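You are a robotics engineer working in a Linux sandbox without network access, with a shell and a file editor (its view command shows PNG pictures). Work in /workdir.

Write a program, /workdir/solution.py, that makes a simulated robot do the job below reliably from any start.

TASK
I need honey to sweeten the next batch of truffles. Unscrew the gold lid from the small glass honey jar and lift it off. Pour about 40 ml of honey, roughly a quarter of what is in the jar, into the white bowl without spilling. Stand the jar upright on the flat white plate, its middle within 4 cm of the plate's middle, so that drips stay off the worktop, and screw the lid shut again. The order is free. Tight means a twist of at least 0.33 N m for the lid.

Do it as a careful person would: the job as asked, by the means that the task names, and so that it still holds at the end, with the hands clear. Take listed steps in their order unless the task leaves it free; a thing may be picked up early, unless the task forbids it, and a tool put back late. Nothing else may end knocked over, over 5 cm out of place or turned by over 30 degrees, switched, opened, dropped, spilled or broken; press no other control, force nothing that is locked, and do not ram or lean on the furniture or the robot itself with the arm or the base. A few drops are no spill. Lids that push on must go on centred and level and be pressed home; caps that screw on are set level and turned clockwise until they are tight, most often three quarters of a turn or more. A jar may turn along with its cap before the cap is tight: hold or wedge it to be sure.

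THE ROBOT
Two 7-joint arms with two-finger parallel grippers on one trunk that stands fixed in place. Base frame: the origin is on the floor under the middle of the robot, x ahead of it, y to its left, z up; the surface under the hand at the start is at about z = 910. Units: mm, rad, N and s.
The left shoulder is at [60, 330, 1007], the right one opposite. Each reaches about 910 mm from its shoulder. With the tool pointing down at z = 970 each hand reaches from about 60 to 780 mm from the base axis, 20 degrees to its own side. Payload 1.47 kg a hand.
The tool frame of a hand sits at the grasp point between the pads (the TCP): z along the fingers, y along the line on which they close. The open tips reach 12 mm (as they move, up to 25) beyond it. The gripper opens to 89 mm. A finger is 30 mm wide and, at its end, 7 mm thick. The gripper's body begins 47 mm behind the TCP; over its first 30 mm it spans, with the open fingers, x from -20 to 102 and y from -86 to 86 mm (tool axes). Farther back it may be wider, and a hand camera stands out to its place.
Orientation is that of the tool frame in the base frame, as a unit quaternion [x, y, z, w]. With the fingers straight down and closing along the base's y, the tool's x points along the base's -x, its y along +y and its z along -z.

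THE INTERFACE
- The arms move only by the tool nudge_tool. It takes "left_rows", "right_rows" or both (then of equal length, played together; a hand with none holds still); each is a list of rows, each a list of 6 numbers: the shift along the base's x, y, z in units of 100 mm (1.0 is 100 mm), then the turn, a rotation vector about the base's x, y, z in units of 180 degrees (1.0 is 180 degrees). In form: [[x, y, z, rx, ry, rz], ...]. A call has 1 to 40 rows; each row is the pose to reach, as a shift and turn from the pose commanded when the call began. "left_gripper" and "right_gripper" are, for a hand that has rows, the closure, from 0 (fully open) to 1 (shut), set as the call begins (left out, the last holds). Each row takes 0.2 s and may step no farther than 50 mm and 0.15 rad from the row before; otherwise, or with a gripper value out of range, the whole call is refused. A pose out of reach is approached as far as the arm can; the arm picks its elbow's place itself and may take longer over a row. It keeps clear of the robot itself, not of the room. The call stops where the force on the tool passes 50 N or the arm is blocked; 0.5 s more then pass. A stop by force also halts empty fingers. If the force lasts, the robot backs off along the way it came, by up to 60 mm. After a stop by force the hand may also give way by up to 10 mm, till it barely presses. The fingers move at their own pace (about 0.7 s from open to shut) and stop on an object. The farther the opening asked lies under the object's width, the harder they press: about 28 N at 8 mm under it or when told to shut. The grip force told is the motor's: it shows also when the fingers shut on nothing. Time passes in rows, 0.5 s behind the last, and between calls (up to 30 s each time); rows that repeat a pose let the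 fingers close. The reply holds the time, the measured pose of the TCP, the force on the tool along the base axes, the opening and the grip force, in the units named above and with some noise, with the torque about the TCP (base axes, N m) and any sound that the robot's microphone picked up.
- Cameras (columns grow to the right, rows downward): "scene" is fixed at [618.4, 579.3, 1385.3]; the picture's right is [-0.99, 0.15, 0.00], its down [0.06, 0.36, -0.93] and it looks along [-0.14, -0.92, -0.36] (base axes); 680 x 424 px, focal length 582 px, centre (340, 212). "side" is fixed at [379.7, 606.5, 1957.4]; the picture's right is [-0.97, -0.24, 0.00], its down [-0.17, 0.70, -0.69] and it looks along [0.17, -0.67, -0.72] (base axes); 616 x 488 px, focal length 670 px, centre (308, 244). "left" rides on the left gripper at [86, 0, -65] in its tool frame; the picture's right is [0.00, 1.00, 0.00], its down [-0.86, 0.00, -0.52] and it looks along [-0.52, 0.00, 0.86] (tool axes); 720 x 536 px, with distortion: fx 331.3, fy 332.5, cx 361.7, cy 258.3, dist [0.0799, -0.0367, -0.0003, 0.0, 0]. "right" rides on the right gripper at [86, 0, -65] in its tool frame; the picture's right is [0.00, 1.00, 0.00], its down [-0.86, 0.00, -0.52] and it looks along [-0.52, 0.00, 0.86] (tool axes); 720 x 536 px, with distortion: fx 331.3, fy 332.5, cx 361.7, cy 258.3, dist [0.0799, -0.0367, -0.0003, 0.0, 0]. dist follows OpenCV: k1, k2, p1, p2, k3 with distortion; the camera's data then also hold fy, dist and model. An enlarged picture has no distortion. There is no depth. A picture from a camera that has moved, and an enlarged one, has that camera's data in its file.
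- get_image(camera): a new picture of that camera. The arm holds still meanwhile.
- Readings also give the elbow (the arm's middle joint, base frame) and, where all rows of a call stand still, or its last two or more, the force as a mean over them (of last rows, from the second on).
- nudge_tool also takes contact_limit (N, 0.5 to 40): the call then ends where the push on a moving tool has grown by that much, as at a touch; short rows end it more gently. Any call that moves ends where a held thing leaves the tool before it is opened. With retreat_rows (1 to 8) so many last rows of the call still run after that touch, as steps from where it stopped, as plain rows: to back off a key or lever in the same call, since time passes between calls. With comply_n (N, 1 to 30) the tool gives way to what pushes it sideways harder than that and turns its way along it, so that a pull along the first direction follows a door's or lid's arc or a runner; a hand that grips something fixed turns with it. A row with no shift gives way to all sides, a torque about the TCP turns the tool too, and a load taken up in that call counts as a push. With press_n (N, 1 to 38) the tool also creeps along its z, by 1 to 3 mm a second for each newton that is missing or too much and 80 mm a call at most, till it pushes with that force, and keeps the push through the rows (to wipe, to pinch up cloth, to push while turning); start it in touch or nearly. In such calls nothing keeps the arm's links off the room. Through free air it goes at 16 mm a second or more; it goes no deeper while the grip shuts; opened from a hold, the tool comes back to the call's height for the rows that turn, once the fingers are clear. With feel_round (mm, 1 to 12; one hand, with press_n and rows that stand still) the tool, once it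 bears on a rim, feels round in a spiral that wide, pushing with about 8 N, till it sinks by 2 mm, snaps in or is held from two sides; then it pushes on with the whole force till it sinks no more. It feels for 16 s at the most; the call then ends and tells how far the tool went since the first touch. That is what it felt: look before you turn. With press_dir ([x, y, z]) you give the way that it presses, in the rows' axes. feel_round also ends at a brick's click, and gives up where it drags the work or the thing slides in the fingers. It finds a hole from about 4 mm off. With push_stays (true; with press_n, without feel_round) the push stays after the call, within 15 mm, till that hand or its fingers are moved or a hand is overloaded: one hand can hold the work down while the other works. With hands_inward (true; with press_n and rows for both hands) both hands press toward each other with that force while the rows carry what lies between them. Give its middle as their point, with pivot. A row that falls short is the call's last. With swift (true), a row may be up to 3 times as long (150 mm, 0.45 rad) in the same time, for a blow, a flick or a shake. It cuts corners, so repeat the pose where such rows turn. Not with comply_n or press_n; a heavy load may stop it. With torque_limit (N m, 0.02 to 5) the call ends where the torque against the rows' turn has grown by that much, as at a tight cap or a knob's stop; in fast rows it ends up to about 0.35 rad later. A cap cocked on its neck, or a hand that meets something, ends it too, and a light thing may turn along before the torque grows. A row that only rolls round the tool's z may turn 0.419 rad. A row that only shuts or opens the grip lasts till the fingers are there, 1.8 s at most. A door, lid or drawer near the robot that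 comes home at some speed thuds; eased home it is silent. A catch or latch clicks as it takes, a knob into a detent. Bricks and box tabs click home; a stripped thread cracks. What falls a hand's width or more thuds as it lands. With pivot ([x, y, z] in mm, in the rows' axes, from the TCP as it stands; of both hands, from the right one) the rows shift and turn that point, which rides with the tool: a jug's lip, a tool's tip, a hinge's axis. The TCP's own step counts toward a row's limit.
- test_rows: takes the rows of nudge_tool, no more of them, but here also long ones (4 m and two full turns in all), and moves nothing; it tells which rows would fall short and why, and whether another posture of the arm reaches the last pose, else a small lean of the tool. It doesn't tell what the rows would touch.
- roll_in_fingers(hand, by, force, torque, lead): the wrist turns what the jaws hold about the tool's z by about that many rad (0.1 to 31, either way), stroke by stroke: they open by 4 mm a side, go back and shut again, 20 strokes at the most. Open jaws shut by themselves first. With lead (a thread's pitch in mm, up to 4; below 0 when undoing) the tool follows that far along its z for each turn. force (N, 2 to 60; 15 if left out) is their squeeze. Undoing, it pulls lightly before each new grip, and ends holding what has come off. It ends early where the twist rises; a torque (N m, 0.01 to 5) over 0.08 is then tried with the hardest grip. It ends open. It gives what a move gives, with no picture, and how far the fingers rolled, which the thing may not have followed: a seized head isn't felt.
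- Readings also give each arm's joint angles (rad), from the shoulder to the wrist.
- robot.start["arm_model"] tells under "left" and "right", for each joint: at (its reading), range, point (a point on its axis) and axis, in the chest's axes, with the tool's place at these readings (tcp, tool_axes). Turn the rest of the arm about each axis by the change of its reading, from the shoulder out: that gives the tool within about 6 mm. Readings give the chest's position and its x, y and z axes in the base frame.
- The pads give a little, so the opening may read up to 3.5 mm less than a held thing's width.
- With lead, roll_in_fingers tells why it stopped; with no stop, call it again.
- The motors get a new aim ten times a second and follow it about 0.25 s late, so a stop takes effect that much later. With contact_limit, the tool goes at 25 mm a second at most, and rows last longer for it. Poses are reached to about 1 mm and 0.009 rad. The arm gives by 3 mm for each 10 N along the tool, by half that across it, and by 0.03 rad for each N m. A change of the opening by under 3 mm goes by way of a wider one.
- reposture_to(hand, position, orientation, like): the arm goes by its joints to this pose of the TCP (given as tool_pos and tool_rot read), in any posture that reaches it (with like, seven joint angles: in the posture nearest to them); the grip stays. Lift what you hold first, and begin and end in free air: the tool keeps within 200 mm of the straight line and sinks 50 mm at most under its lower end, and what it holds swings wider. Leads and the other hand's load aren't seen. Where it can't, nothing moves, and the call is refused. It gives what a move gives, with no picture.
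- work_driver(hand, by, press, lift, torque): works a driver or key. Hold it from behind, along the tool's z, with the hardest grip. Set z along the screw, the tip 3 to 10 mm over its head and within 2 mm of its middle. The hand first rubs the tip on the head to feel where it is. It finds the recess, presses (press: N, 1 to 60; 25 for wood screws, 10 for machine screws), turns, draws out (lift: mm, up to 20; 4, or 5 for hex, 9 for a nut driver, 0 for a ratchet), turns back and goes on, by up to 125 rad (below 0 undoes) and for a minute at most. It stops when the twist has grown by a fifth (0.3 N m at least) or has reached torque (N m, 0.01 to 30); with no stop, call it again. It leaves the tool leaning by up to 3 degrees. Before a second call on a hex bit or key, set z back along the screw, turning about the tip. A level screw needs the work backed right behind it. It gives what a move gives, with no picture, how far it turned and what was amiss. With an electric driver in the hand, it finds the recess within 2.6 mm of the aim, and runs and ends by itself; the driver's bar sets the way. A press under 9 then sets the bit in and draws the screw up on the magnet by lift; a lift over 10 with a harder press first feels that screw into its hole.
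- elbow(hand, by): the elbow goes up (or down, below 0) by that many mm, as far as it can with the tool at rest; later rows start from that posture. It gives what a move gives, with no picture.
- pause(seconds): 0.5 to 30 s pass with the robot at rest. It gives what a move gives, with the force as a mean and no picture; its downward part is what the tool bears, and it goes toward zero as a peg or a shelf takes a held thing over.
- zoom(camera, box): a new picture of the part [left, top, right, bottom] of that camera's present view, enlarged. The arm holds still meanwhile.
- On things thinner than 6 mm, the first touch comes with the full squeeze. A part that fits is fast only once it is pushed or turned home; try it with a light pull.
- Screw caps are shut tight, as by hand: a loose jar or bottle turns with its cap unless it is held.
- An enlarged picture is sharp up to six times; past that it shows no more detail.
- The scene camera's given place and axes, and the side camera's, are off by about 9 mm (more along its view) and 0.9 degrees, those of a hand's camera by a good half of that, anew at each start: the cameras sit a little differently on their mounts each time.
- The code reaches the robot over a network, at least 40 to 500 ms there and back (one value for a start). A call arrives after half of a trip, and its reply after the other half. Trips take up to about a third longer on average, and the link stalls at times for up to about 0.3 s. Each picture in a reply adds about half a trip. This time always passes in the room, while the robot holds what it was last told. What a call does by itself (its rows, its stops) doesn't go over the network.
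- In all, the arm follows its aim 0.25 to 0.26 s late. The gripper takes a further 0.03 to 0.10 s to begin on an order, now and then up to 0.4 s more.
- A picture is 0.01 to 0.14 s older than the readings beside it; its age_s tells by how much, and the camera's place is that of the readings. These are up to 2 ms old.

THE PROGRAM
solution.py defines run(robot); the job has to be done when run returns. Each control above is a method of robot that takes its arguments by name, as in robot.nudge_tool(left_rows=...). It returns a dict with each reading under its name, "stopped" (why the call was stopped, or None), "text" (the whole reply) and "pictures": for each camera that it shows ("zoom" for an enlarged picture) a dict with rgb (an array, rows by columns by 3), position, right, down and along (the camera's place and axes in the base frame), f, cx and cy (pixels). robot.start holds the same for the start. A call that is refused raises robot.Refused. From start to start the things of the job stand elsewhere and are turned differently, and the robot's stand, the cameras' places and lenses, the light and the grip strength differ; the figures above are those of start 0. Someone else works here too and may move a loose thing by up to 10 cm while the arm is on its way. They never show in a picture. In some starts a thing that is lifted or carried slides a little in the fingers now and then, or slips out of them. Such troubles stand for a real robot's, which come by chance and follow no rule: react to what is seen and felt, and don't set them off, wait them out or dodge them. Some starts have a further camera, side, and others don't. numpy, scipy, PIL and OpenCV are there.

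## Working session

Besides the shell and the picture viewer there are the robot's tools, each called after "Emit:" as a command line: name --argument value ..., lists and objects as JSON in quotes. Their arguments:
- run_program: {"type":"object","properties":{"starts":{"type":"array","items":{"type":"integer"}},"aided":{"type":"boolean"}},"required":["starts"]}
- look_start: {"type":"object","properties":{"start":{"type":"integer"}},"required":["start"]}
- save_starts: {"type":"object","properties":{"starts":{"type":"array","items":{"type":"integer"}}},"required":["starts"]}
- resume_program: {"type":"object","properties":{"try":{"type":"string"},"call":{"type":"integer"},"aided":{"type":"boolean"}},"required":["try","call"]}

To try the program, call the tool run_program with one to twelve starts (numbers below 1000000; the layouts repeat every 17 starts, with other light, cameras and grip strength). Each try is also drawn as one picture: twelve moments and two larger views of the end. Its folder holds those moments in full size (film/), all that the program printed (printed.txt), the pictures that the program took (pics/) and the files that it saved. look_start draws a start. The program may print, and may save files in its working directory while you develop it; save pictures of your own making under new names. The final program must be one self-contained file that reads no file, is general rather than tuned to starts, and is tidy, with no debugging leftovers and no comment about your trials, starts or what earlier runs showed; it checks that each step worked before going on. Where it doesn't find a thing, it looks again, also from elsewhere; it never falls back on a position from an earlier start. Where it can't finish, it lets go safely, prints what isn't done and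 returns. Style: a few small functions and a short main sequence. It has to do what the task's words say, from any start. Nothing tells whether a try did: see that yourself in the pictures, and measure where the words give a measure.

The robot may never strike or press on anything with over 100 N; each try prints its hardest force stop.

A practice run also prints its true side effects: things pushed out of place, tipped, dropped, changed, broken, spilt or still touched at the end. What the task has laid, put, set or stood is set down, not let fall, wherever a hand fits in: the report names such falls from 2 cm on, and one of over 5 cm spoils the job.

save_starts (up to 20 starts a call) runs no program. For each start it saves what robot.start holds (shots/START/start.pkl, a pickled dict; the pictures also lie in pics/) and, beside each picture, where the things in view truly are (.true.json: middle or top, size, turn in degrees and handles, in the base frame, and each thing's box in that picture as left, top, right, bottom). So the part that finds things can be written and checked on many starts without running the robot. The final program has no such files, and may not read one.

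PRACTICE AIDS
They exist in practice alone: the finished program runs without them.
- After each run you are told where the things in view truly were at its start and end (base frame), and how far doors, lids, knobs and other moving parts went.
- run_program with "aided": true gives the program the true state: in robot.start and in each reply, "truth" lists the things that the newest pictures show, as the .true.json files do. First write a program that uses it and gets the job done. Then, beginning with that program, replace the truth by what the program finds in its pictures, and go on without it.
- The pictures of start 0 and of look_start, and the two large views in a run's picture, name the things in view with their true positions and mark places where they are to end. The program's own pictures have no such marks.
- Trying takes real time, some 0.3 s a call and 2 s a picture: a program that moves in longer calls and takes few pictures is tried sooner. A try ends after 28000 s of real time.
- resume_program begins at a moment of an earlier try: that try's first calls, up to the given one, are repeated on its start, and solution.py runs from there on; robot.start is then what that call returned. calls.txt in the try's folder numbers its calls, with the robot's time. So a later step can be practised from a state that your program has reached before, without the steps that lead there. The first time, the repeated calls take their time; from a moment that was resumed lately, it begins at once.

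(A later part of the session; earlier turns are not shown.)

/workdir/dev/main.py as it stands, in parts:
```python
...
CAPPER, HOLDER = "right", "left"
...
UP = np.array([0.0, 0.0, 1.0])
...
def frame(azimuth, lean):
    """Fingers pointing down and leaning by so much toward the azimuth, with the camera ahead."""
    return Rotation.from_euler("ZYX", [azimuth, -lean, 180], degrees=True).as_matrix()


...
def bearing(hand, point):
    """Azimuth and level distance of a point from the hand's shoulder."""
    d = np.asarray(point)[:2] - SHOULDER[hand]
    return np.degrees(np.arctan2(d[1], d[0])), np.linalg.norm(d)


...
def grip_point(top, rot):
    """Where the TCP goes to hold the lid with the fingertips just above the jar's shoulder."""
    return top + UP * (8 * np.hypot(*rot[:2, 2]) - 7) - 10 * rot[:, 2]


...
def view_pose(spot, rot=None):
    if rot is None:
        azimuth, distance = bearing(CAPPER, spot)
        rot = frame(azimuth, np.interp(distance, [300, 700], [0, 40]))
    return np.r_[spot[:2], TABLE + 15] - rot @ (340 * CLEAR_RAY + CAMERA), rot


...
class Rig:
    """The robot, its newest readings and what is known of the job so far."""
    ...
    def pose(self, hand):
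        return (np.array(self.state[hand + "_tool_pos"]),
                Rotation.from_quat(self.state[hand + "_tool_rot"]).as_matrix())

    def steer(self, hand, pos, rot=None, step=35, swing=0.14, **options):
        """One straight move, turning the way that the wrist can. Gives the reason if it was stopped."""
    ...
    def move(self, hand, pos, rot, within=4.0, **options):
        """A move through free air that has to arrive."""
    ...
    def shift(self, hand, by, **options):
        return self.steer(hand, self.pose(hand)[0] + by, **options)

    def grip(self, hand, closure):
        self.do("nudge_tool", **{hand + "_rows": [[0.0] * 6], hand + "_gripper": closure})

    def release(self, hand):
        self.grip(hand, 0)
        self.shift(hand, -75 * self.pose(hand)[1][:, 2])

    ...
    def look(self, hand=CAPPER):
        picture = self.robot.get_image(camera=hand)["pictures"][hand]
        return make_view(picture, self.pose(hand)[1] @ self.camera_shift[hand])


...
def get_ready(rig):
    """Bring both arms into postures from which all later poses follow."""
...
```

Emit:
run_program --starts '[27,31,34,36]' --aided true

```text
start 27: the program ran to its end; ended at 273 s after 106 calls; force stops 0; side effects: none; picture: runs/021_start27/film.png
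truly, at the start (base frame, mm): honey jar middle [622.0, -242.0, 958.0], turned 108.0 degrees; cereal bowl middle [480.0, -29.0, 944.0], turned -163.0 degrees; side plate top [588.0, -415.0, 916.0], turned -86.0 degrees; food processor dial middle [148.0, -529.0, 981.0], turned to 0.0 degrees (shut 0.0, open 60.0); lid middle [622.0, -242.0, 1002.0], turned 108.0 degrees
truly, at the end (base frame, mm): honey jar middle [590.0, -418.0, 964.0], turned 92.0 degrees; cereal bowl middle [480.0, -29.0, 944.0], turned -163.0 degrees; side plate top [588.0, -415.0, 916.0], turned -86.0 degrees; lid middle [590.0, -418.0, 1009.0], turned 145.0 degrees; side plate middle [588.0, -415.0, 920.0], turned -86.0 degrees; pan support middle [715.0, 302.0, 934.0], turned -90.0 degrees; food processor dial middle [148.0, -529.0, 981.0], turned to 0.0 degrees (shut 0.0, open 60.0); bunch of spotted bananas middle [873.0, -489.0, 1072.0], turned -108.0 degrees
truly, parts that move: food processor dial turns from 0 (shut) to 60 (open) degrees: 0 at the start, 0 to 0 on the way, 0 at the end; spark button slides from 0 (shut) to 3 (open) mm: -0 at the start, -0 to -0 on the way, -0 at the end; front right hob knob turns from 0 (shut) to 160 (open) degrees: 0 at the start, 0 to 0 on the way, 0 at the end; back right hob knob turns from 0 (shut) to 160 (open) degrees: 0 at the start, 0 to 0 on the way, 0 at the end; back left hob knob turns from 0 (shut) to 160 (open) degrees: 0 at the start, 0 to 0 on the way, 0 at the end

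start 31: the program ran to its end; ended at 257 s after 102 calls; force stops 0; side effects: none; picture: runs/021_start31/film.png
truly, at the start (base frame, mm): honey jar middle [443.0, -270.0, 958.0], turned 35.0 degrees; cereal bowl middle [578.0, -52.0, 944.0], turned -15.0 degrees; side plate top [540.0, -458.0, 916.0], turned -90.0 degrees; lid middle [443.0, -270.0, 1002.0], turned 35.0 degrees; food processor dial middle [148.0, -529.0, 981.0], turned to 0.0 degrees (shut 0.0, open 60.0); drive spindle middle [148.0, -694.0, 1077.0], turned to -0.0 degrees (shut 0.0, open 360.0); side plate middle [540.0, -458.0, 920.0], turned -90.0 degrees; food processor base middle [148.0, -666.0, 982.0], turned 180.0 degrees
truly, at the end (base frame, mm): honey jar middle [543.0, -455.0, 964.0], turned 0.0 degrees; cereal bowl middle [578.0, -52.0, 944.0], turned -15.0 degrees; side plate top [540.0, -458.0, 916.0], turned -90.0 degrees; lid middle [543.0, -455.0, 1009.0], turned 59.0 degrees; side plate middle [540.0, -458.0, 920.0], turned -90.0 degrees; small burner cap middle [615.0, 294.0, 938.0], turned -90.0 degrees; spark button middle [485.0, 299.0, 920.0], slid to -0.0 (shut 0.0, open 3.0); front right hob knob middle [487.0, 363.0, 927.0], turned to 0.0 degrees (shut 0.0, open 160.0); pan support middle [715.0, 302.0, 934.0], turned -90.0 degrees; back right hob knob middle [487.0, 419.0, 927.0], turned to 0.0 degrees (shut 0.0, open 160.0); food processor dial middle [148.0, -529.0, 981.0], turned to 0.0 degrees (shut 0.0, open 60.0); large burner cap middle [815.0, 294.0, 938.0], turned -90.0 degrees; orange middle [780.0, 419.0, 1007.0], turned 30.0 degrees; back left hob knob middle [487.0, 475.0, 927.0], turned to 0.0 degrees (shut 0.0, open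 160.0); drive spindle middle [148.0, -694.0, 1077.0], turned to -0.0 degrees (shut 0.0, open 360.0); orange middle [738.0, 477.0, 1004.0], turned -44.0 degrees
truly, parts that move: food processor dial turns from 0 (shut) to 60 (open) degrees: 0 at the start, 0 to 0 on the way, 0 at the end; drive spindle turns from 0 (shut) to 360 (open) degrees: -0 at the start, -0 to -0 on the way, -0 at the end; spark button slides from 0 (shut) to 3 (open) mm: -0 at the start, -0 to -0 on the way, -0 at the end; front right hob knob turns from 0 (shut) to 160 (open) degrees: 0 at the start, 0 to 0 on the way, 0 at the end; back right hob knob turns from 0 (shut) to 160 (open) degrees: 0 at the start, 0 to 0 on the way, 0 at the end; back left hob knob turns from 0 (shut) to 160 (open) degrees: 0 at the start, 0 to 0 on the way, 0 at the end

start 34: the program ran to its end; ended at 347 s after 137 calls; force stops 0; side effects: none; picture: runs/021_start34/film.png
truly, at the start (base frame, mm): honey jar middle [549.0, -85.0, 958.0], turned 98.0 degrees; cereal bowl middle [729.0, -58.0, 944.0], turned -101.0 degrees; side plate top [621.0, -382.0, 916.0], turned 32.0 degrees; lid middle [549.0, -85.0, 1002.0], turned 98.0 degrees; food processor dial middle [148.0, -529.0, 981.0], turned to 0.0 degrees (shut 0.0, open 60.0)
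truly, at the end (base frame, mm): honey jar middle [630.0, -373.0, 964.0], turned 89.0 degrees; cereal bowl middle [729.0, -58.0, 944.0], turned -101.0 degrees; side plate top [623.0, -372.0, 916.0], turned 36.0 degrees; lid middle [630.0, -373.0, 1009.0], turned 161.0 degrees; side plate middle [623.0, -372.0, 920.0], turned 36.0 degrees; small burner cap middle [615.0, 294.0, 938.0], turned -90.0 degrees; pan support middle [715.0, 302.0, 934.0], turned -90.0 degrees; bunch of spotted bananas middle [873.0, -489.0, 1072.0], turned -108.0 degrees; large burner cap middle [815.0, 294.0, 938.0], turned -90.0 degrees; orange middle [780.0, 418.0, 1007.0], turned 30.0 degrees; orange middle [738.0, 477.0, 1004.0], turned -44.0 degrees; food processor dial middle [148.0, -529.0, 981.0], turned to 0.0 degrees (shut 0.0, open 60.0); wire banana stand middle [884.0, -503.0, 1070.0], turned -108.0 degrees
truly, parts that move: food processor dial turns from 0 (shut) to 60 (open) degrees: 0 at the start, 0 to 0 on the way, 0 at the end; spark button slides from 0 (shut) to 3 (open) mm: -0 at the start, -0 to -0 on the way, -0 at the end; front right hob knob turns from 0 (shut) to 160 (open) degrees: 0 at the start, 0 to 0 on the way, 0 at the end; back right hob knob turns from 0 (shut) to 160 (open) degrees: 0 at the start, 0 to 0 on the way, 0 at the end; back left hob knob turns from 0 (shut) to 160 (open) degrees: 0 at the start, 0 to 0 on the way, 0 at the end
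[20] retry open_jar: the jar did not come up with the hand
[114] retry place_jar: no support was felt under the load

start 36: the program ran to its end; ended at 394 s after 194 calls; force stops 0; side effects: honey jar tipped; picture: runs/021_start36/film.png
truly, at the start (base frame, mm): honey jar middle [402.0, -87.0, 958.0], turned -39.0 degrees; cereal bowl middle [399.0, 53.0, 944.0], turned 91.0 degrees; side plate top [723.0, -168.0, 916.0], turned -70.0 degrees; lid middle [402.0, -87.0, 1002.0], turned -39.0 degrees; spark button middle [435.0, 299.0, 920.0], slid to -0.0 (shut 0.0, open 3.0)
truly, at the end (base frame, mm): honey jar middle [541.0, -70.0, 945.0], turned -146.0 degrees; cereal bowl middle [399.0, 53.0, 944.0], turned 91.0 degrees; side plate top [723.0, -168.0, 916.0], turned -70.0 degrees; lid middle [522.0, -30.0, 945.0], turned 26.0 degrees; small burner cap middle [565.0, 294.0, 938.0], turned -90.0 degrees; spark button middle [435.0, 299.0, 920.0], slid to -0.0 (shut 0.0, open 3.0); pan support middle [665.0, 302.0, 934.0], turned -90.0 degrees; side plate middle [723.0, -168.0, 920.0], turned -70.0 degrees; front right hob knob middle [437.0, 363.0, 927.0], turned to 0.0 degrees (shut 0.0, open 160.0); large burner cap middle [765.0, 294.0, 938.0], turned -90.0 degrees; back right hob knob middle [437.0, 419.0, 927.0], turned to 0.0 degrees (shut 0.0, open 160.0); orange middle [730.0, 418.0, 1007.0], turned 30.0 degrees; orange middle [688.0, 477.0, 1004.0], turned -44.0 degrees; back left hob knob middle [437.0, 475.0, 927.0], turned to 0.0 degrees (shut 0.0, open 160.0); green apple middle [741.0, 496.0, 1050.0], turned -65.0 degrees; butternut squash middle [837.0, 449.0, 1067.0], turned -26.0 degrees
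truly, parts that move: spark button slides from 0 (shut) to 3 (open) mm: -0 at the start, -0 to -0 on the way, -0 at the end; front right hob knob turns from 0 (shut) to 160 (open) degrees: 0 at the start, 0 to 0 on the way, 0 at the end; back right hob knob turns from 0 (shut) to 160 (open) degrees: 0 at the start, 0 to 0 on the way, 0 at the end; back left hob knob turns from 0 (shut) to 160 (open) degrees: 0 at the start, 0 to 0 on the way, 0 at the end; oven timer dial turns from 0 (shut) to 270 (open) degrees: 0 at the start, 0 to 0 on the way, 0 at the end; food processor dial turns from 0 (shut) to 60 (open) degrees: 0 at the start, 0 to 0 on the way, 0 at the end; drive spindle turns from 0 (shut) to 360 (open) degrees: -0 at the start, -0 to -0 on the way, -0 at the end
[98] retry place_jar: no support was felt under the load
[122] retry place_jar: the lid was not found
[146] retry place_jar: the lid was not found
[170] retry place_jar: the lid was not found
[194] retry place_jar: the lid was not found
Not done: stand the jar on the plate (the lid was not found)
```

```bash
cd /workdir; for n in 34 36; do echo == $n; grep -v '^      L' runs/021_start$n/log.txt | awk '/STEP close_jar done/{f=1} f' | grep -v '# fit' | cut -c1-220 | head -52; done; echo; grep -v '^      L' runs/021_start34/log.txt | grep -v '# fit' | awk '/^\[1[5-9]\]/{f=1} /^\[24\]/{f=0} f' | cut -c1-220
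```

```text
== 34
   # STEP close_jar done
[101] t290.2 nudge_tool {'right_rows': 1, 'right_gripper': 0.12}
      R p[498.5, -117.0, 1172.0] F[0.36, -0.12, 0.7] T[-0.02, -0.01, -0.02] w78.5 g0.1 q[ 0.2  0.1  0.2  1.3 -0.   1.7  0.4]
[102] tNone get_image {'camera': 'right'} honey jar [500.0, -118.0, 1120.0] tilt 1 yaw 88.0; cereal bowl [729.0, -58.0, 944.0] tilt 0 yaw -101.0; lid [500.0, -117.0, 1164.0] tilt 1 yaw 160.0;
[103] t292.3 nudge_tool {'right_rows': 3}
      R p[495.6, -119.1, 1174.2] F[0.1, 0.7, -0.2] T[-0.03, 0.04, -0.01] w78.5 g0.1 q[ 0.2 -0.2  0.2  1.7 -0.   1.3  0.2]
[104] t294.2 nudge_tool {'right_rows': 1, 'right_gripper': 1}
      R p[495.9, -118.6, 1174.5] F[-0.24, 0.1, 0.18] T[-0.01, 0.04, 0.03] w59.2 g27.9 q[ 0.2 -0.2  0.2  1.7 -0.   1.3  0.2]
[105] t295.4 nudge_tool {'left_rows': 1, 'left_gripper': 0}
      R p[496.1, -119.1, 1173.4] F[0.2, -0.23, 0.18] T[-0.01, 0.03, -0.01] w59.2 g27.9 q[ 0.2 -0.2  0.2  1.7 -0.   1.3  0.2]
[106] t296.8 nudge_tool {'left_rows': 3}
      R p[496.2, -119.0, 1173.6] F[-0.3, -1.1, 0.5] T[0.01, -0.01, -0.02] w59.2 g28.0 q[ 0.2 -0.2  0.2  1.7 -0.   1.3  0.2]
[107] t299.8 nudge_tool {'left_rows': 7}
      R p[496.2, -119.0, 1173.6] F[0.8, 1.3, 0.2] T[-0.02, 0.02, 0.0] w59.2 g27.7 q[ 0.2 -0.2  0.2  1.7 -0.   1.3  0.2]
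[108] t301.5 nudge_tool {'right_rows': 1}
      R p[496.4, -118.9, 1170.6] F[-0.6, 0.0, 0.0] T[0.0, 0.01, 0.02] w59.2 g27.5 q[ 0.2 -0.2  0.2  1.8 -0.   1.3  0.2]
[109] t304.6 nudge_tool {'right_rows': 9}
      R p[622.8, -381.4, 1180.1] F[0.2, -0.1, 0.6] T[0.01, 0.0, 0.01] w0.1 g22.7 q[-0.   0.1 -0.1  1.4  0.   1.3 -0. ]
      heard: thud
      stopped in row 9 (right hand): the held thing left the tool; the commanded pose is now the measured one
[110] tNone get_image {'camera': 'right'} honey jar [606.0, -335.0, 967.0] tilt 8 yaw 108.0; cereal bowl [729.0, -58.0, 944.0] tilt 0 yaw -101.0; lid [609.0, -341.0, 1011.0] tilt 8 yaw 179.0;
   # locate plate [ 625.9 -384.6  929.3]
[111] t307.6 nudge_tool {'right_rows': 4}
      R p[623.2, -384.0, 1113.4] F[0.3, 0.8, -0.1] T[0.02, 0.02, 0.02] w0.1 g22.6 q[-0.   0.1 -0.1  1.6  0.   1.1 -0. ]
[112] t309.2 nudge_tool {'right_rows': 4}
      R p[622.5, -385.8, 1045.8] F[0.1, 0.1, 0.0] T[0.0, 0.0, 0.0] w0.1 g22.1 q[-0.   0.1 -0.1  1.8  0.   0.9 -0. ]
[113] tNone get_image {'camera': 'right'} honey jar [606.0, -335.0, 967.0] tilt 8 yaw 108.0; cereal bowl [729.0, -58.0, 944.0] tilt 0 yaw -101.0; lid [609.0, -341.0, 1011.0] tilt 8 yaw 179.0;
[114] t313.8 nudge_tool {'right_rows': 16, 'contact_limit': 4}
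      R p[623.5, -384.5, 1002.8] F[-0.5, -1.9, 3.5] T[0.1, 0.05, 0.05] w0.1 g22.9 q[-0.   0.1 -0.1  1.9  0.   0.8 -0. ]
   # STEP place_jar FAILED no support was felt under the load
[115] t315.6 nudge_tool {'left_rows': 1, 'left_gripper': 0}
      R p[623.5, -384.4, 1002.8] F[0.0, -1.6, 3.2] T[0.03, 0.03, 0.05] w0.1 g22.6 q[-0.   0.1 -0.1  1.9  0.   0.8 -0. ]
[116] t317.4 nudge_tool {'right_rows': 1, 'right_gripper': 0}
      R p[623.1, -384.1, 1000.2] F[0.09, -1.77, 2.22] T[-0.05, -0.02, 0.01] w88.5 g0.1 q[-0.   0.1 -0.1  1.9  0.   0.8 -0. ]
[117] t319.6 nudge_tool {'right_rows': 6}
      R p[509.7, -372.6, 1161.0] F[-0.5, 0.7, -0.2] T[0.01, 0.01, 0.03] w88.5 g0.0 q[-0.  -0.4 -0.1  2.1 -0.   1.   0. ]
[118] tNone get_image {'camera': 'right'} honey jar [607.0, -336.0, 964.0] tilt 0 yaw 94.0; cereal bowl [729.0, -58.0, 944.0] tilt 0 yaw -101.0; lid [607.0, -336.0, 1009.0] tilt 0 yaw 165.0;
   # locate lid [ 613.2 -334.1 1001.7]
[119] t322.2 nudge_tool {'right_rows': 5}
      R p[593.8, -333.8, 1054.7] F[0.1, 0.5, -0.5] T[-0.02, 0.0, 0.04] w88.5 g0.1 q[ 0.  -0.1 -0.   1.9 -0.   0.9  0. ]
[120] tNone get_image {'camera': 'right'} honey jar [607.0, -336.0, 964.0] tilt 0 yaw 94.0; cereal bowl [729.0, -58.0, 944.0] tilt 0 yaw -101.0; lid [607.0, -336.0, 1009.0] tilt 0 yaw 165.0;
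[121] t325.3 nudge_tool {'right_rows': 7, 'contact_limit': 10}
      R p[601.7, -337.2, 1014.6] F[-1.2, -0.6, 1.0] T[-0.02, -0.01, 0.02] w88.5 g0.1 q[ 0.  -0.  -0.   2.   0.   0.8 -0. ]
[122] tNone get_image {'camera': 'right'} honey jar [607.0, -336.0, 964.0] tilt 0 yaw 94.0; cereal bowl [729.0, -58.0, 944.0] tilt 0 yaw -101.0; lid [607.0, -336.0, 1009.0] tilt 0 yaw 165.0;
[123] t327.9 nudge_tool {'right_rows': 1, 'right_gripper': 1}
      R p[601.6, -337.5, 1015.2] F[0.11, 0.75, -0.06] T[0.03, -0.02, -0.02] w59.1 g27.7 q[ 0.  -0.  -0.   2.   0.   0.8 -0. ]
[124] t329.6 nudge_tool {'right_rows': 5}
      R p[602.9, -337.8, 1110.4] F[0.1, -0.5, -2.6] T[-0.02, 0.01, 0.0] w59.1 g27.7 q[ 0.  -0.  -0.   1.8  0.   1.1 -0. ]
   # pick_jar None
[125] t330.9 nudge_tool {'right_rows': 2}
      R p[601.5, -337.6, 1171.4] F[1.6, -0.4, -3.6] T[-0.02, 0.06, 0.0] w59.1 g28.3 q[ 0.   0.  -0.   1.6  0.   1.3 -0. ]
[126] t332.1 nudge_tool {'right_rows': 2}
== 36
   # STEP close_jar done
[85] t242.2 nudge_tool {'right_rows': 1, 'right_gripper': 0.12}
      R p[418.5, -136.3, 1169.2] F[-0.09, 0.03, -0.01] T[0.0, 0.0, -0.01] w78.9 g0.0 q[ 0.2 -0.2  0.2  1.7  0.   1.7  0.2]
[86] tNone get_image {'camera': 'right'} honey jar [420.0, -136.0, 1117.0] tilt 1 yaw -62.0; cereal bowl [399.0, 53.0, 944.0] tilt 0 yaw 91.0; lid [420.0, -136.0, 1161.0] tilt 1 yaw 17.0;
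[87] t244.7 nudge_tool {'right_rows': 6}
      R p[411.7, -139.2, 1172.9] F[0.1, 0.2, -0.4] T[0.04, 0.02, 0.05] w78.9 g0.3 q[ 0.3 -0.8  0.2  2.4  0.   0.8  0.2]
[88] t246.3 nudge_tool {'right_rows': 1, 'right_gripper': 1}
      R p[411.6, -138.7, 1173.1] F[0.09, 0.34, 0.29] T[0.02, 0.01, 0.02] w58.7 g28.0 q[ 0.3 -0.8  0.2  2.4  0.   0.8  0.2]
[89] t247.8 nudge_tool {'left_rows': 1, 'left_gripper': 0}
      R p[411.7, -138.8, 1171.5] F[-0.13, 0.02, 0.13] T[-0.01, 0.03, 0.01] w58.7 g28.0 q[ 0.3 -0.8  0.2  2.4  0.   0.8  0.2]
[90] t249.1 nudge_tool {'left_rows': 3}
      R p[411.7, -138.8, 1171.5] F[-0.3, -0.2, 0.7] T[-0.02, 0.03, 0.0] w58.7 g28.4 q[ 0.3 -0.8  0.2  2.4  0.   0.8  0.2]
[91] t251.4 nudge_tool {'left_rows': 8}
      R p[411.6, -138.9, 1171.6] F[-0.4, -0.7, -0.7] T[0.0, 0.04, -0.01] w58.7 g28.0 q[ 0.3 -0.8  0.2  2.4  0.   0.8  0.2]
[92] t253.1 nudge_tool {'right_rows': 1}
      R p[411.2, -138.8, 1171.7] F[-0.3, -0.3, -0.6] T[-0.04, 0.02, 0.02] w58.7 g27.8 q[ 0.3 -0.8  0.2  2.4  0.   0.8  0.2]
[93] t255.8 nudge_tool {'right_rows': 9}
      R p[700.1, -164.0, 1174.4] F[1.2, -0.6, -1.8] T[0.05, -0.08, 0.05] w0.0 g22.7 q[ 0.1  0.2  0.1  1.6 -0.   0.7  0. ]
      heard: thud
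      stopped in row 9 (right hand): the held thing left the tool; the commanded pose is now the measured one
[94] tNone get_image {'camera': 'right'} honey jar [541.0, -70.0, 945.0] tilt 90 yaw -146.0; cereal bowl [399.0, 53.0, 944.0] tilt 0 yaw 91.0; lid [522.0, -30.0, 945.0] tilt 90 yaw 26.0;
   # locate plate [ 723.4 -169.2  929. ]
[95] t258.5 nudge_tool {'right_rows': 4}
      R p[716.1, -170.5, 1118.3] F[0.5, 1.3, -0.2] T[0.0, 0.0, -0.01] w0.0 g22.3 q[ 0.1  0.2  0.1  1.7 -0.1  0.6  0. ]
[96] t260.1 nudge_tool {'right_rows': 4}
      R p[717.2, -171.0, 1046.2] F[-0.5, -0.6, -0.1] T[-0.01, 0.0, 0.02] w0.0 g22.4 q[ 0.1  0.2  0.1  1.8 -0.1  0.4  0. ]
[97] tNone get_image {'camera': 'right'} honey jar [541.0, -70.0, 945.0] tilt 90 yaw -146.0; cereal bowl [399.0, 53.0, 944.0] tilt 0 yaw 91.0; lid [522.0, -30.0, 945.0] tilt 90 yaw 26.0;
[98] t264.5 nudge_tool {'right_rows': 16, 'contact_limit': 4}
      R p[718.6, -170.3, 1000.5] F[0.0, 0.0, 0.0] T[0.0, 0.03, 0.0] w0.0 g22.9 q[ 0.1  0.3  0.1  1.9 -0.1  0.3  0.1]
   # STEP place_jar FAILED no support was felt under the load
[99] t265.4 nudge_tool {'left_rows': 1, 'left_gripper': 0}
      R p[718.5, -170.2, 1000.8] F[1.1, -0.4, 0.4] T[-0.01, 0.0, -0.03] w0.0 g22.2 q[ 0.1  0.3  0.1  1.9 -0.1  0.3  0.1]
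[100] t266.9 nudge_tool {'right_rows': 1, 'right_gripper': 0}
      R p[718.5, -170.2, 1000.8] F[0.05, -0.15, -0.01] T[-0.02, -0.03, -0.01] w88.8 g0.0 q[ 0.1  0.3  0.1  1.9 -0.1  0.3  0.1]
[101] t269.0 nudge_tool {'right_rows': 6}
      R p[565.4, -208.0, 1136.2] F[-0.2, -0.7, -0.3] T[0.04, 0.04, 0.01] w88.8 g0.0 q[ 0.1 -0.3  0.1  2.2  0.1  0.6 -0.1]
[102] tNone get_image {'camera': 'right'} honey jar [541.0, -70.0, 945.0] tilt 90 yaw -146.0; cereal bowl [399.0, 53.0, 944.0] tilt 0 yaw 91.0; lid [522.0, -30.0, 945.0] tilt 90 yaw 26.0;
   # locate lid None
[103] t270.8 nudge_tool {'right_rows': 2}
      R p[630.9, -202.8, 1125.3] F[0.2, 0.6, 0.0] T[0.02, -0.04, 0.0] w88.8 g0.1 q[ 0.1 -0.1  0.1  2.   0.   0.5 -0. ]
[104] tNone get_image {'camera': 'right'} honey jar [541.0, -70.0, 945.0] tilt 90 yaw -146.0; cereal bowl [399.0, 53.0, 944.0] tilt 0 yaw 91.0; lid [522.0, -30.0, 945.0] tilt 90 yaw 26.0;
   # locate lid None
[105] t272.8 nudge_tool {'right_rows': 3}
      R p[565.7, -146.4, 1128.8] F[0.3, -0.3, 0.3] T[0.0, -0.01, -0.02] w88.8 g0.1 q[ 0.2 -0.3  0.2  2.2  0.1  0.6 -0.1]
[106] tNone get_image {'camera': 'right'} honey jar [541.0, -70.0, 945.0] tilt 90 yaw -146.0; cereal bowl [399.0, 53.0, 944.0] tilt 0 yaw 91.0; lid [522.0, -30.0, 945.0] tilt 90 yaw 26.0;
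   # locate lid None
[107] t274.8 nudge_tool {'right_rows': 4}
      R p[568.2, -268.0, 1136.9] F[-0.3, 0.0, -0.6] T[-0.01, -0.04, 0.01] w88.8 g0.0 q[ 0.1 -0.3  0.1  2.2  0.   0.7 -0. ]
[108] tNone get_image {'camera': 'right'} honey jar [541.0, -70.0, 945.0] tilt 90 yaw -146.0; cereal bowl [399.0, 53.0, 944.0] tilt 0 yaw 91.0; lid [522.0, -30.0, 945.0] tilt 90 yaw 26.0;
   # locate lid None
[109] t276.6 nudge_tool {'right_rows': 3}
      R p[473.3, -265.1, 1174.0] F[0.6, -0.2, 0.9] T[-0.01, 0.0, 0.01] w88.8 g0.1 q[ 0.1 -0.4  0.1  2.   0.   1.2 -0. ]

[15] t27.4 nudge_tool {'right_rows': 9, 'contact_limit': 10}
      R p[550.3, -86.2, 1010.5] F[0.5, 0.0, 0.1] T[0.03, -0.01, 0.03] w88.9 g0.0 q[ 0.3  0.2  0.2  1.6 -0.1  1.3  0. ]
[16] tNone get_image {'camera': 'right'} honey jar [549.0, -85.0, 958.0] tilt 0 yaw 98.0; cereal bowl [729.0, -58.0, 944.0] tilt 0 yaw -101.0; lid [549.0, -85.0, 1002.0] tilt 0 yaw 98.0;
[17] t29.9 nudge_tool {'right_rows': 1, 'right_gripper': 1}
      R p[549.8, -85.5, 1011.1] F[-0.08, 0.15, 0.23] T[0.01, 0.0, 0.01] w58.9 g27.7 q[ 0.3  0.2  0.2  1.6 -0.1  1.3  0. ]
[18] t32.1 nudge_tool {'right_rows': 5}
      R p[548.2, -85.8, 1106.0] F[-0.3, -0.5, 0.0] T[0.0, -0.03, 0.01] w0.0 g20.8 q[ 0.3  0.3  0.2  1.3 -0.1  1.6  0. ]
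      stopped in row 5 (right hand): the held thing left the tool; the commanded pose is now the measured one
[19] t33.8 nudge_tool {'right_rows': 1, 'right_gripper': 0}
      R p[548.2, -85.8, 1105.8] F[-0.01, -0.06, -0.22] T[-0.01, 0.0, -0.01] w89.0 g0.1 q[ 0.3  0.3  0.2  1.3 -0.1  1.6  0. ]
[20] t35.1 nudge_tool {'right_rows': 3}
      R p[547.5, -87.3, 1182.2] F[0.8, -0.1, 0.3] T[0.01, -0.02, 0.01] w89.0 g0.1 q[ 0.3  0.4  0.2  0.9 -0.1  1.9  0.1]
   # pick_jar FAILURE the jar did not come up with the hand
   # STEP open_jar FAILED the jar did not come up with the hand
[21] t36.1 nudge_tool {'left_rows': 1, 'left_gripper': 0}
      R p[547.4, -87.3, 1182.2] F[-0.2, 0.2, -0.1] T[0.0, -0.01, 0.02] w89.0 g0.1 q[ 0.3  0.4  0.2  0.9 -0.1  1.9  0.1]
[22] t37.2 nudge_tool {'right_rows': 1, 'right_gripper': 0}
      R p[547.4, -87.4, 1182.3] F[-0.05, 0.07, -0.06] T[-0.01, -0.03, -0.03] w89.0 g0.0 q[ 0.3  0.4  0.2  0.9 -0.1  1.9  0.1]
[23] t39.5 nudge_tool {'right_rows': 4}
      R p[453.9, -135.1, 1164.5] F[0.3, 0.7, -0.1] T[-0.02, -0.01, 0.01] w89.0 g0.0 q[ 0.2 -0.5  0.2  2.1  0.1  1.1 -0.1]
```

View /workdir/runs/021_start36/film.png

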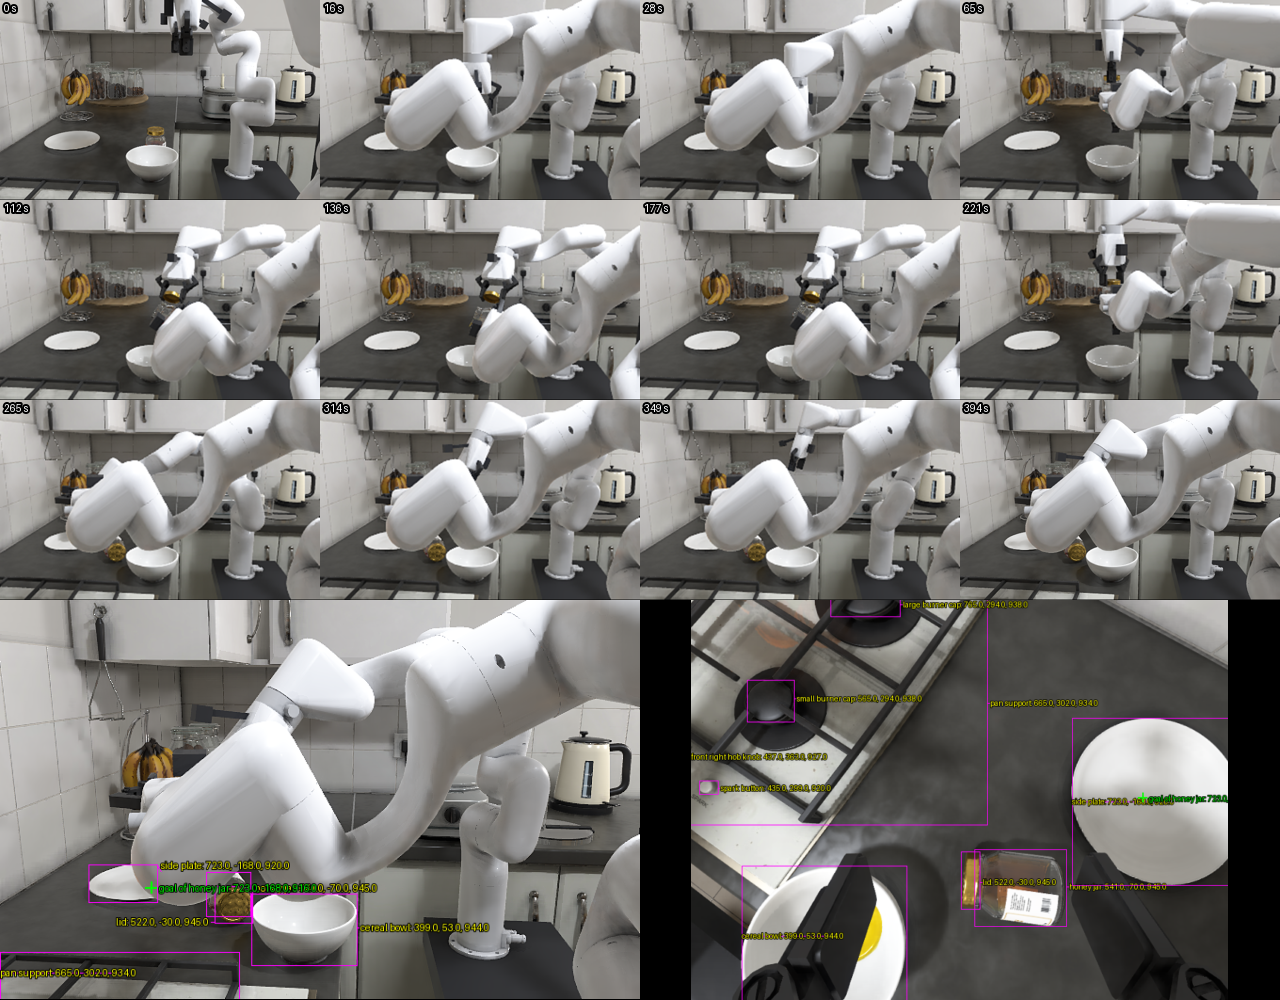

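```bash
cd /workdir; cat > dev/r2.py <<'E'

def run(robot):
    rig = Rig(robot); get_ready(rig)
    def truth(name='lid'):
        return next((np.array(x['centre'], float), x['tilt']) for x in rig.state['truth'] if x['name'] == name)
    rig.steer(CAPPER, *view_pose(rig.seen['lid'])); rig.look(); rig.grip(CAPPER, 0)
    for label, deeper in (('body', 36), ('lid+4', 4), ('body', 36), ('lid+4', 4)):
        n = 0; out = []
        while n < 9:
            c, tilt = truth()
            if tilt > 10: print(label, out, 'tipped'); return
            top = c + 7 * UP; rot = frame(bearing(CAPPER, top)[0], 0)
            rig.move(CAPPER, top + 60 * UP, rot, right_gripper=0)
            rig.move(CAPPER, grip_point(top, rot) - deeper * UP, rot, step=15, within=1.5); rig.grip(CAPPER, 1)
            home = rig.pose(CAPPER)[0]; out.append(f"|w{rig.state['right_width']:.0f}")
            while n < 9:
                n += 1
                st = rig.steer(CAPPER, home + [(0, 0, 70), (-40, -30, 55), (0, 0, 55)][n % 3], step=8)
                p, R = rig.pose(CAPPER); out.append('X' if st else int(round(((truth()[0] - p) @ R)[2])))
                if st: break
            if not st: rig.steer(CAPPER, home + 8 * UP, step=15); rig.shift(CAPPER, -15 * UP, step=4, contact_limit=4)
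            rig.release(CAPPER)
        print(label, *out)
E
cat dev/main.py dev/dbg.py dev/r2.py > solution.py
```

```text
(no output)
```

Emit:
run_program --starts '[27,31,34,36]' --aided true

```text
start 27: the program ran to its end; ended at 122 s after 73 calls; force stops 0; side effects: none; picture: runs/022_start27/film.png
truly, at the start (base frame, mm): honey jar middle [622.0, -242.0, 958.0], turned 108.0 degrees; cereal bowl middle [480.0, -29.0, 944.0], turned -163.0 degrees; side plate top [588.0, -415.0, 916.0], turned -86.0 degrees; food processor dial middle [148.0, -529.0, 981.0], turned to 0.0 degrees (shut 0.0, open 60.0); lid middle [622.0, -242.0, 1002.0], turned 108.0 degrees
truly, at the end (base frame, mm): honey jar middle [626.0, -240.0, 958.0], turned 111.0 degrees; cereal bowl middle [480.0, -29.0, 944.0], turned -163.0 degrees; side plate top [588.0, -415.0, 916.0], turned -86.0 degrees; lid middle [626.0, -240.0, 1002.0], turned 111.0 degrees; side plate middle [588.0, -415.0, 920.0], turned -86.0 degrees; small burner cap middle [615.0, 294.0, 938.0], turned -90.0 degrees; spark button middle [485.0, 299.0, 920.0], slid to -0.0 (shut 0.0, open 3.0); front right hob knob middle [487.0, 363.0, 927.0], turned to 0.0 degrees (shut 0.0, open 160.0); pan support middle [715.0, 302.0, 934.0], turned -90.0 degrees; bunch of spotted bananas middle [873.0, -489.0, 1072.0], turned -108.0 degrees; back right hob knob middle [487.0, 419.0, 927.0], turned to 0.0 degrees (shut 0.0, open 160.0); wire banana stand middle [884.0, -503.0, 1070.0], turned -108.0 degrees; large burner cap middle [815.0, 294.0, 938.0], turned -90.0 degrees; orange middle [780.0, 418.0, 1007.0], turned 30.0 degrees; back left hob knob middle [487.0, 475.0, 927.0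], turned to 0.0 degrees (shut 0.0, open 160.0); orange middle [738.0, 477.0, 1004.0], turned -44.0 degrees
truly, parts that move: food processor dial turns from 0 (shut) to 60 (open) degrees: 0 at the start, 0 to 0 on the way, 0 at the end; spark button slides from 0 (shut) to 3 (open) mm: -0 at the start, -0 to -0 on the way, -0 at the end; front right hob knob turns from 0 (shut) to 160 (open) degrees: 0 at the start, 0 to 0 on the way, 0 at the end; back right hob knob turns from 0 (shut) to 160 (open) degrees: 0 at the start, 0 to 0 on the way, 0 at the end; back left hob knob turns from 0 (shut) to 160 (open) degrees: 0 at the start, 0 to 0 on the way, 0 at the end
body |w69 -27 -28 -27 -27 -27 -28 -27 -27 -27
lid+4 |w58 6 5 6 5 6 6 6 5 5
body |w68 -27 -27 -27 -27 -27 -27 -27 -27 -27
lid+4 |w58 4 4 5 4 5 5 5 5 4

start 31: the program ran to its end; ended at 121 s after 74 calls; force stops 0; side effects: none; picture: runs/022_start31/film.png
truly, at the start (base frame, mm): honey jar middle [443.0, -270.0, 958.0], turned 35.0 degrees; cereal bowl middle [578.0, -52.0, 944.0], turned -15.0 degrees; side plate top [540.0, -458.0, 916.0], turned -90.0 degrees; lid middle [443.0, -270.0, 1002.0], turned 35.0 degrees; food processor dial middle [148.0, -529.0, 981.0], turned to 0.0 degrees (shut 0.0, open 60.0); drive spindle middle [148.0, -694.0, 1077.0], turned to -0.0 degrees (shut 0.0, open 360.0); side plate middle [540.0, -458.0, 920.0], turned -90.0 degrees; food processor base middle [148.0, -666.0, 982.0], turned 180.0 degrees
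truly, at the end (base frame, mm): honey jar middle [432.0, -279.0, 958.0], turned 34.0 degrees; cereal bowl middle [578.0, -52.0, 944.0], turned -15.0 degrees; side plate top [540.0, -458.0, 916.0], turned -90.0 degrees; lid middle [432.0, -279.0, 1002.0], turned 34.0 degrees; side plate middle [540.0, -458.0, 920.0], turned -90.0 degrees; small burner cap middle [615.0, 294.0, 938.0], turned -90.0 degrees; spark button middle [485.0, 299.0, 920.0], slid to -0.0 (shut 0.0, open 3.0); front right hob knob middle [487.0, 363.0, 927.0], turned to 0.0 degrees (shut 0.0, open 160.0); pan support middle [715.0, 302.0, 934.0], turned -90.0 degrees; back right hob knob middle [487.0, 419.0, 927.0], turned to 0.0 degrees (shut 0.0, open 160.0); food processor dial middle [148.0, -529.0, 981.0], turned to 0.0 degrees (shut 0.0, open 60.0); large burner cap middle [815.0, 294.0, 938.0], turned -90.0 degrees; orange middle [780.0, 419.0, 1007.0], turned 30.0 degrees; back left hob knob middle [487.0, 475.0, 927.0], turned to 0.0 degrees (shut 0.0, open 160.0); orange middle [738.0, 477.0, 1004.0], turned -44.0 degrees
truly, parts that move: food processor dial turns from 0 (shut) to 60 (open) degrees: 0 at the start, 0 to 0 on the way, 0 at the end; drive spindle turns from 0 (shut) to 360 (open) degrees: -0 at the start, -0 to -0 on the way, -0 at the end; spark button slides from 0 (shut) to 3 (open) mm: -0 at the start, -0 to -0 on the way, -0 at the end; front right hob knob turns from 0 (shut) to 160 (open) degrees: 0 at the start, 0 to 0 on the way, 0 at the end; back right hob knob turns from 0 (shut) to 160 (open) degrees: 0 at the start, 0 to 0 on the way, 0 at the end; back left hob knob turns from 0 (shut) to 160 (open) degrees: 0 at the start, 0 to 0 on the way, 0 at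 the end
body |w70 -26 -26 -26 -26 -26 -27 -26 -26 -26
lid+4 |w58 7 7 7 7 7 7 7 7 7
body |w70 -26 -26 -26 -26 -26 -26 -26 -27 -26
lid+4 |w58 X |w58 5 5 6 5 5 6 5 5

start 34: the program ran to its end; ended at 132 s after 71 calls; force stops 0; side effects: none; picture: runs/022_start34/film.png
truly, at the start (base frame, mm): honey jar middle [549.0, -85.0, 958.0], turned 98.0 degrees; cereal bowl middle [729.0, -58.0, 944.0], turned -101.0 degrees; side plate top [621.0, -382.0, 916.0], turned 32.0 degrees; lid middle [549.0, -85.0, 1002.0], turned 98.0 degrees; food processor dial middle [148.0, -529.0, 981.0], turned to 0.0 degrees (shut 0.0, open 60.0)
truly, at the end (base frame, mm): honey jar middle [548.0, -85.0, 958.0], turned 103.0 degrees; cereal bowl middle [729.0, -58.0, 944.0], turned -101.0 degrees; side plate top [621.0, -382.0, 916.0], turned 32.0 degrees; lid middle [548.0, -85.0, 1002.0], turned 103.0 degrees; small burner cap middle [615.0, 294.0, 938.0], turned -90.0 degrees; spark button middle [485.0, 299.0, 920.0], slid to -0.0 (shut 0.0, open 3.0); front right hob knob middle [487.0, 363.0, 927.0], turned to 0.0 degrees (shut 0.0, open 160.0); pan support middle [715.0, 302.0, 934.0], turned -90.0 degrees; side plate middle [621.0, -382.0, 920.0], turned 32.0 degrees; back right hob knob middle [487.0, 419.0, 927.0], turned to 0.0 degrees (shut 0.0, open 160.0); large burner cap middle [815.0, 294.0, 938.0], turned -90.0 degrees; orange middle [780.0, 418.0, 1007.0], turned 30.0 degrees; back left hob knob middle [487.0, 475.0, 927.0], turned to 0.0 degrees (shut 0.0, open 160.0); orange middle [738.0, 477.0, 1004.0], turned -44.0 degrees
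truly, parts that move: food processor dial turns from 0 (shut) to 60 (open) degrees: 0 at the start, 0 to 0 on the way, 0 at the end; spark button slides from 0 (shut) to 3 (open) mm: -0 at the start, -0 to -0 on the way, -0 at the end; front right hob knob turns from 0 (shut) to 160 (open) degrees: 0 at the start, 0 to 0 on the way, 0 at the end; back right hob knob turns from 0 (shut) to 160 (open) degrees: 0 at the start, 0 to 0 on the way, 0 at the end; back left hob knob turns from 0 (shut) to 160 (open) degrees: 0 at the start, 0 to 0 on the way, 0 at the end
body |w68 -21 -21 -20 -20 -20 -20 -21 -21 -21
lid+4 |w58 5 5 5 5 5 5 5 5 5
body |w68 -24 -25 -25 -25 -25 -25 -25 -25 -24
lid+4 |w58 6 6 6 5 6 6 6 6 6

start 36: the program ran to its end; ended at 123 s after 71 calls; force stops 0; side effects: none; picture: runs/022_start36/film.png
truly, at the start (base frame, mm): honey jar middle [402.0, -87.0, 958.0], turned -39.0 degrees; cereal bowl middle [399.0, 53.0, 944.0], turned 91.0 degrees; side plate top [723.0, -168.0, 916.0], turned -70.0 degrees; lid middle [402.0, -87.0, 1002.0], turned -39.0 degrees; spark button middle [435.0, 299.0, 920.0], slid to -0.0 (shut 0.0, open 3.0)
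truly, at the end (base frame, mm): honey jar middle [406.0, -88.0, 958.0], turned -40.0 degrees; cereal bowl middle [399.0, 53.0, 944.0], turned 91.0 degrees; side plate top [723.0, -168.0, 916.0], turned -70.0 degrees; lid middle [406.0, -88.0, 1002.0], turned -40.0 degrees; small burner cap middle [565.0, 294.0, 938.0], turned -90.0 degrees; spark button middle [435.0, 299.0, 920.0], slid to -0.0 (shut 0.0, open 3.0); pan support middle [665.0, 302.0, 934.0], turned -90.0 degrees; front right hob knob middle [437.0, 363.0, 927.0], turned to 0.0 degrees (shut 0.0, open 160.0); side plate middle [723.0, -168.0, 920.0], turned -70.0 degrees; large burner cap middle [765.0, 294.0, 938.0], turned -90.0 degrees; back right hob knob middle [437.0, 419.0, 927.0], turned to 0.0 degrees (shut 0.0, open 160.0); orange middle [730.0, 418.0, 1007.0], turned 30.0 degrees; orange middle [688.0, 477.0, 1004.0], turned -44.0 degrees; back left hob knob middle [437.0, 475.0, 927.0], turned to 0.0 degrees (shut 0.0, open 160.0); green apple middle [741.0, 496.0, 1050.0], turned -65.0 degrees; butternut squash middle [837.0, 449.0, 1067.0], turned -26.0 degrees
truly, parts that move: spark button slides from 0 (shut) to 3 (open) mm: -0 at the start, -0 to -0 on the way, -0 at the end; front right hob knob turns from 0 (shut) to 160 (open) degrees: 0 at the start, 0 to 0 on the way, 0 at the end; back right hob knob turns from 0 (shut) to 160 (open) degrees: 0 at the start, 0 to 0 on the way, 0 at the end; back left hob knob turns from 0 (shut) to 160 (open) degrees: 0 at the start, 0 to 0 on the way, 0 at the end
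body |w67 -26 -26 -26 -26 -26 -26 -27 -26 -26
lid+4 |w58 6 7 7 7 6 7 7 7 6
body |w67 -26 -27 -27 -26 -26 -26 -27 -26 -26
lid+4 |w59 7 7 6 6 6 6 6 6 6
```

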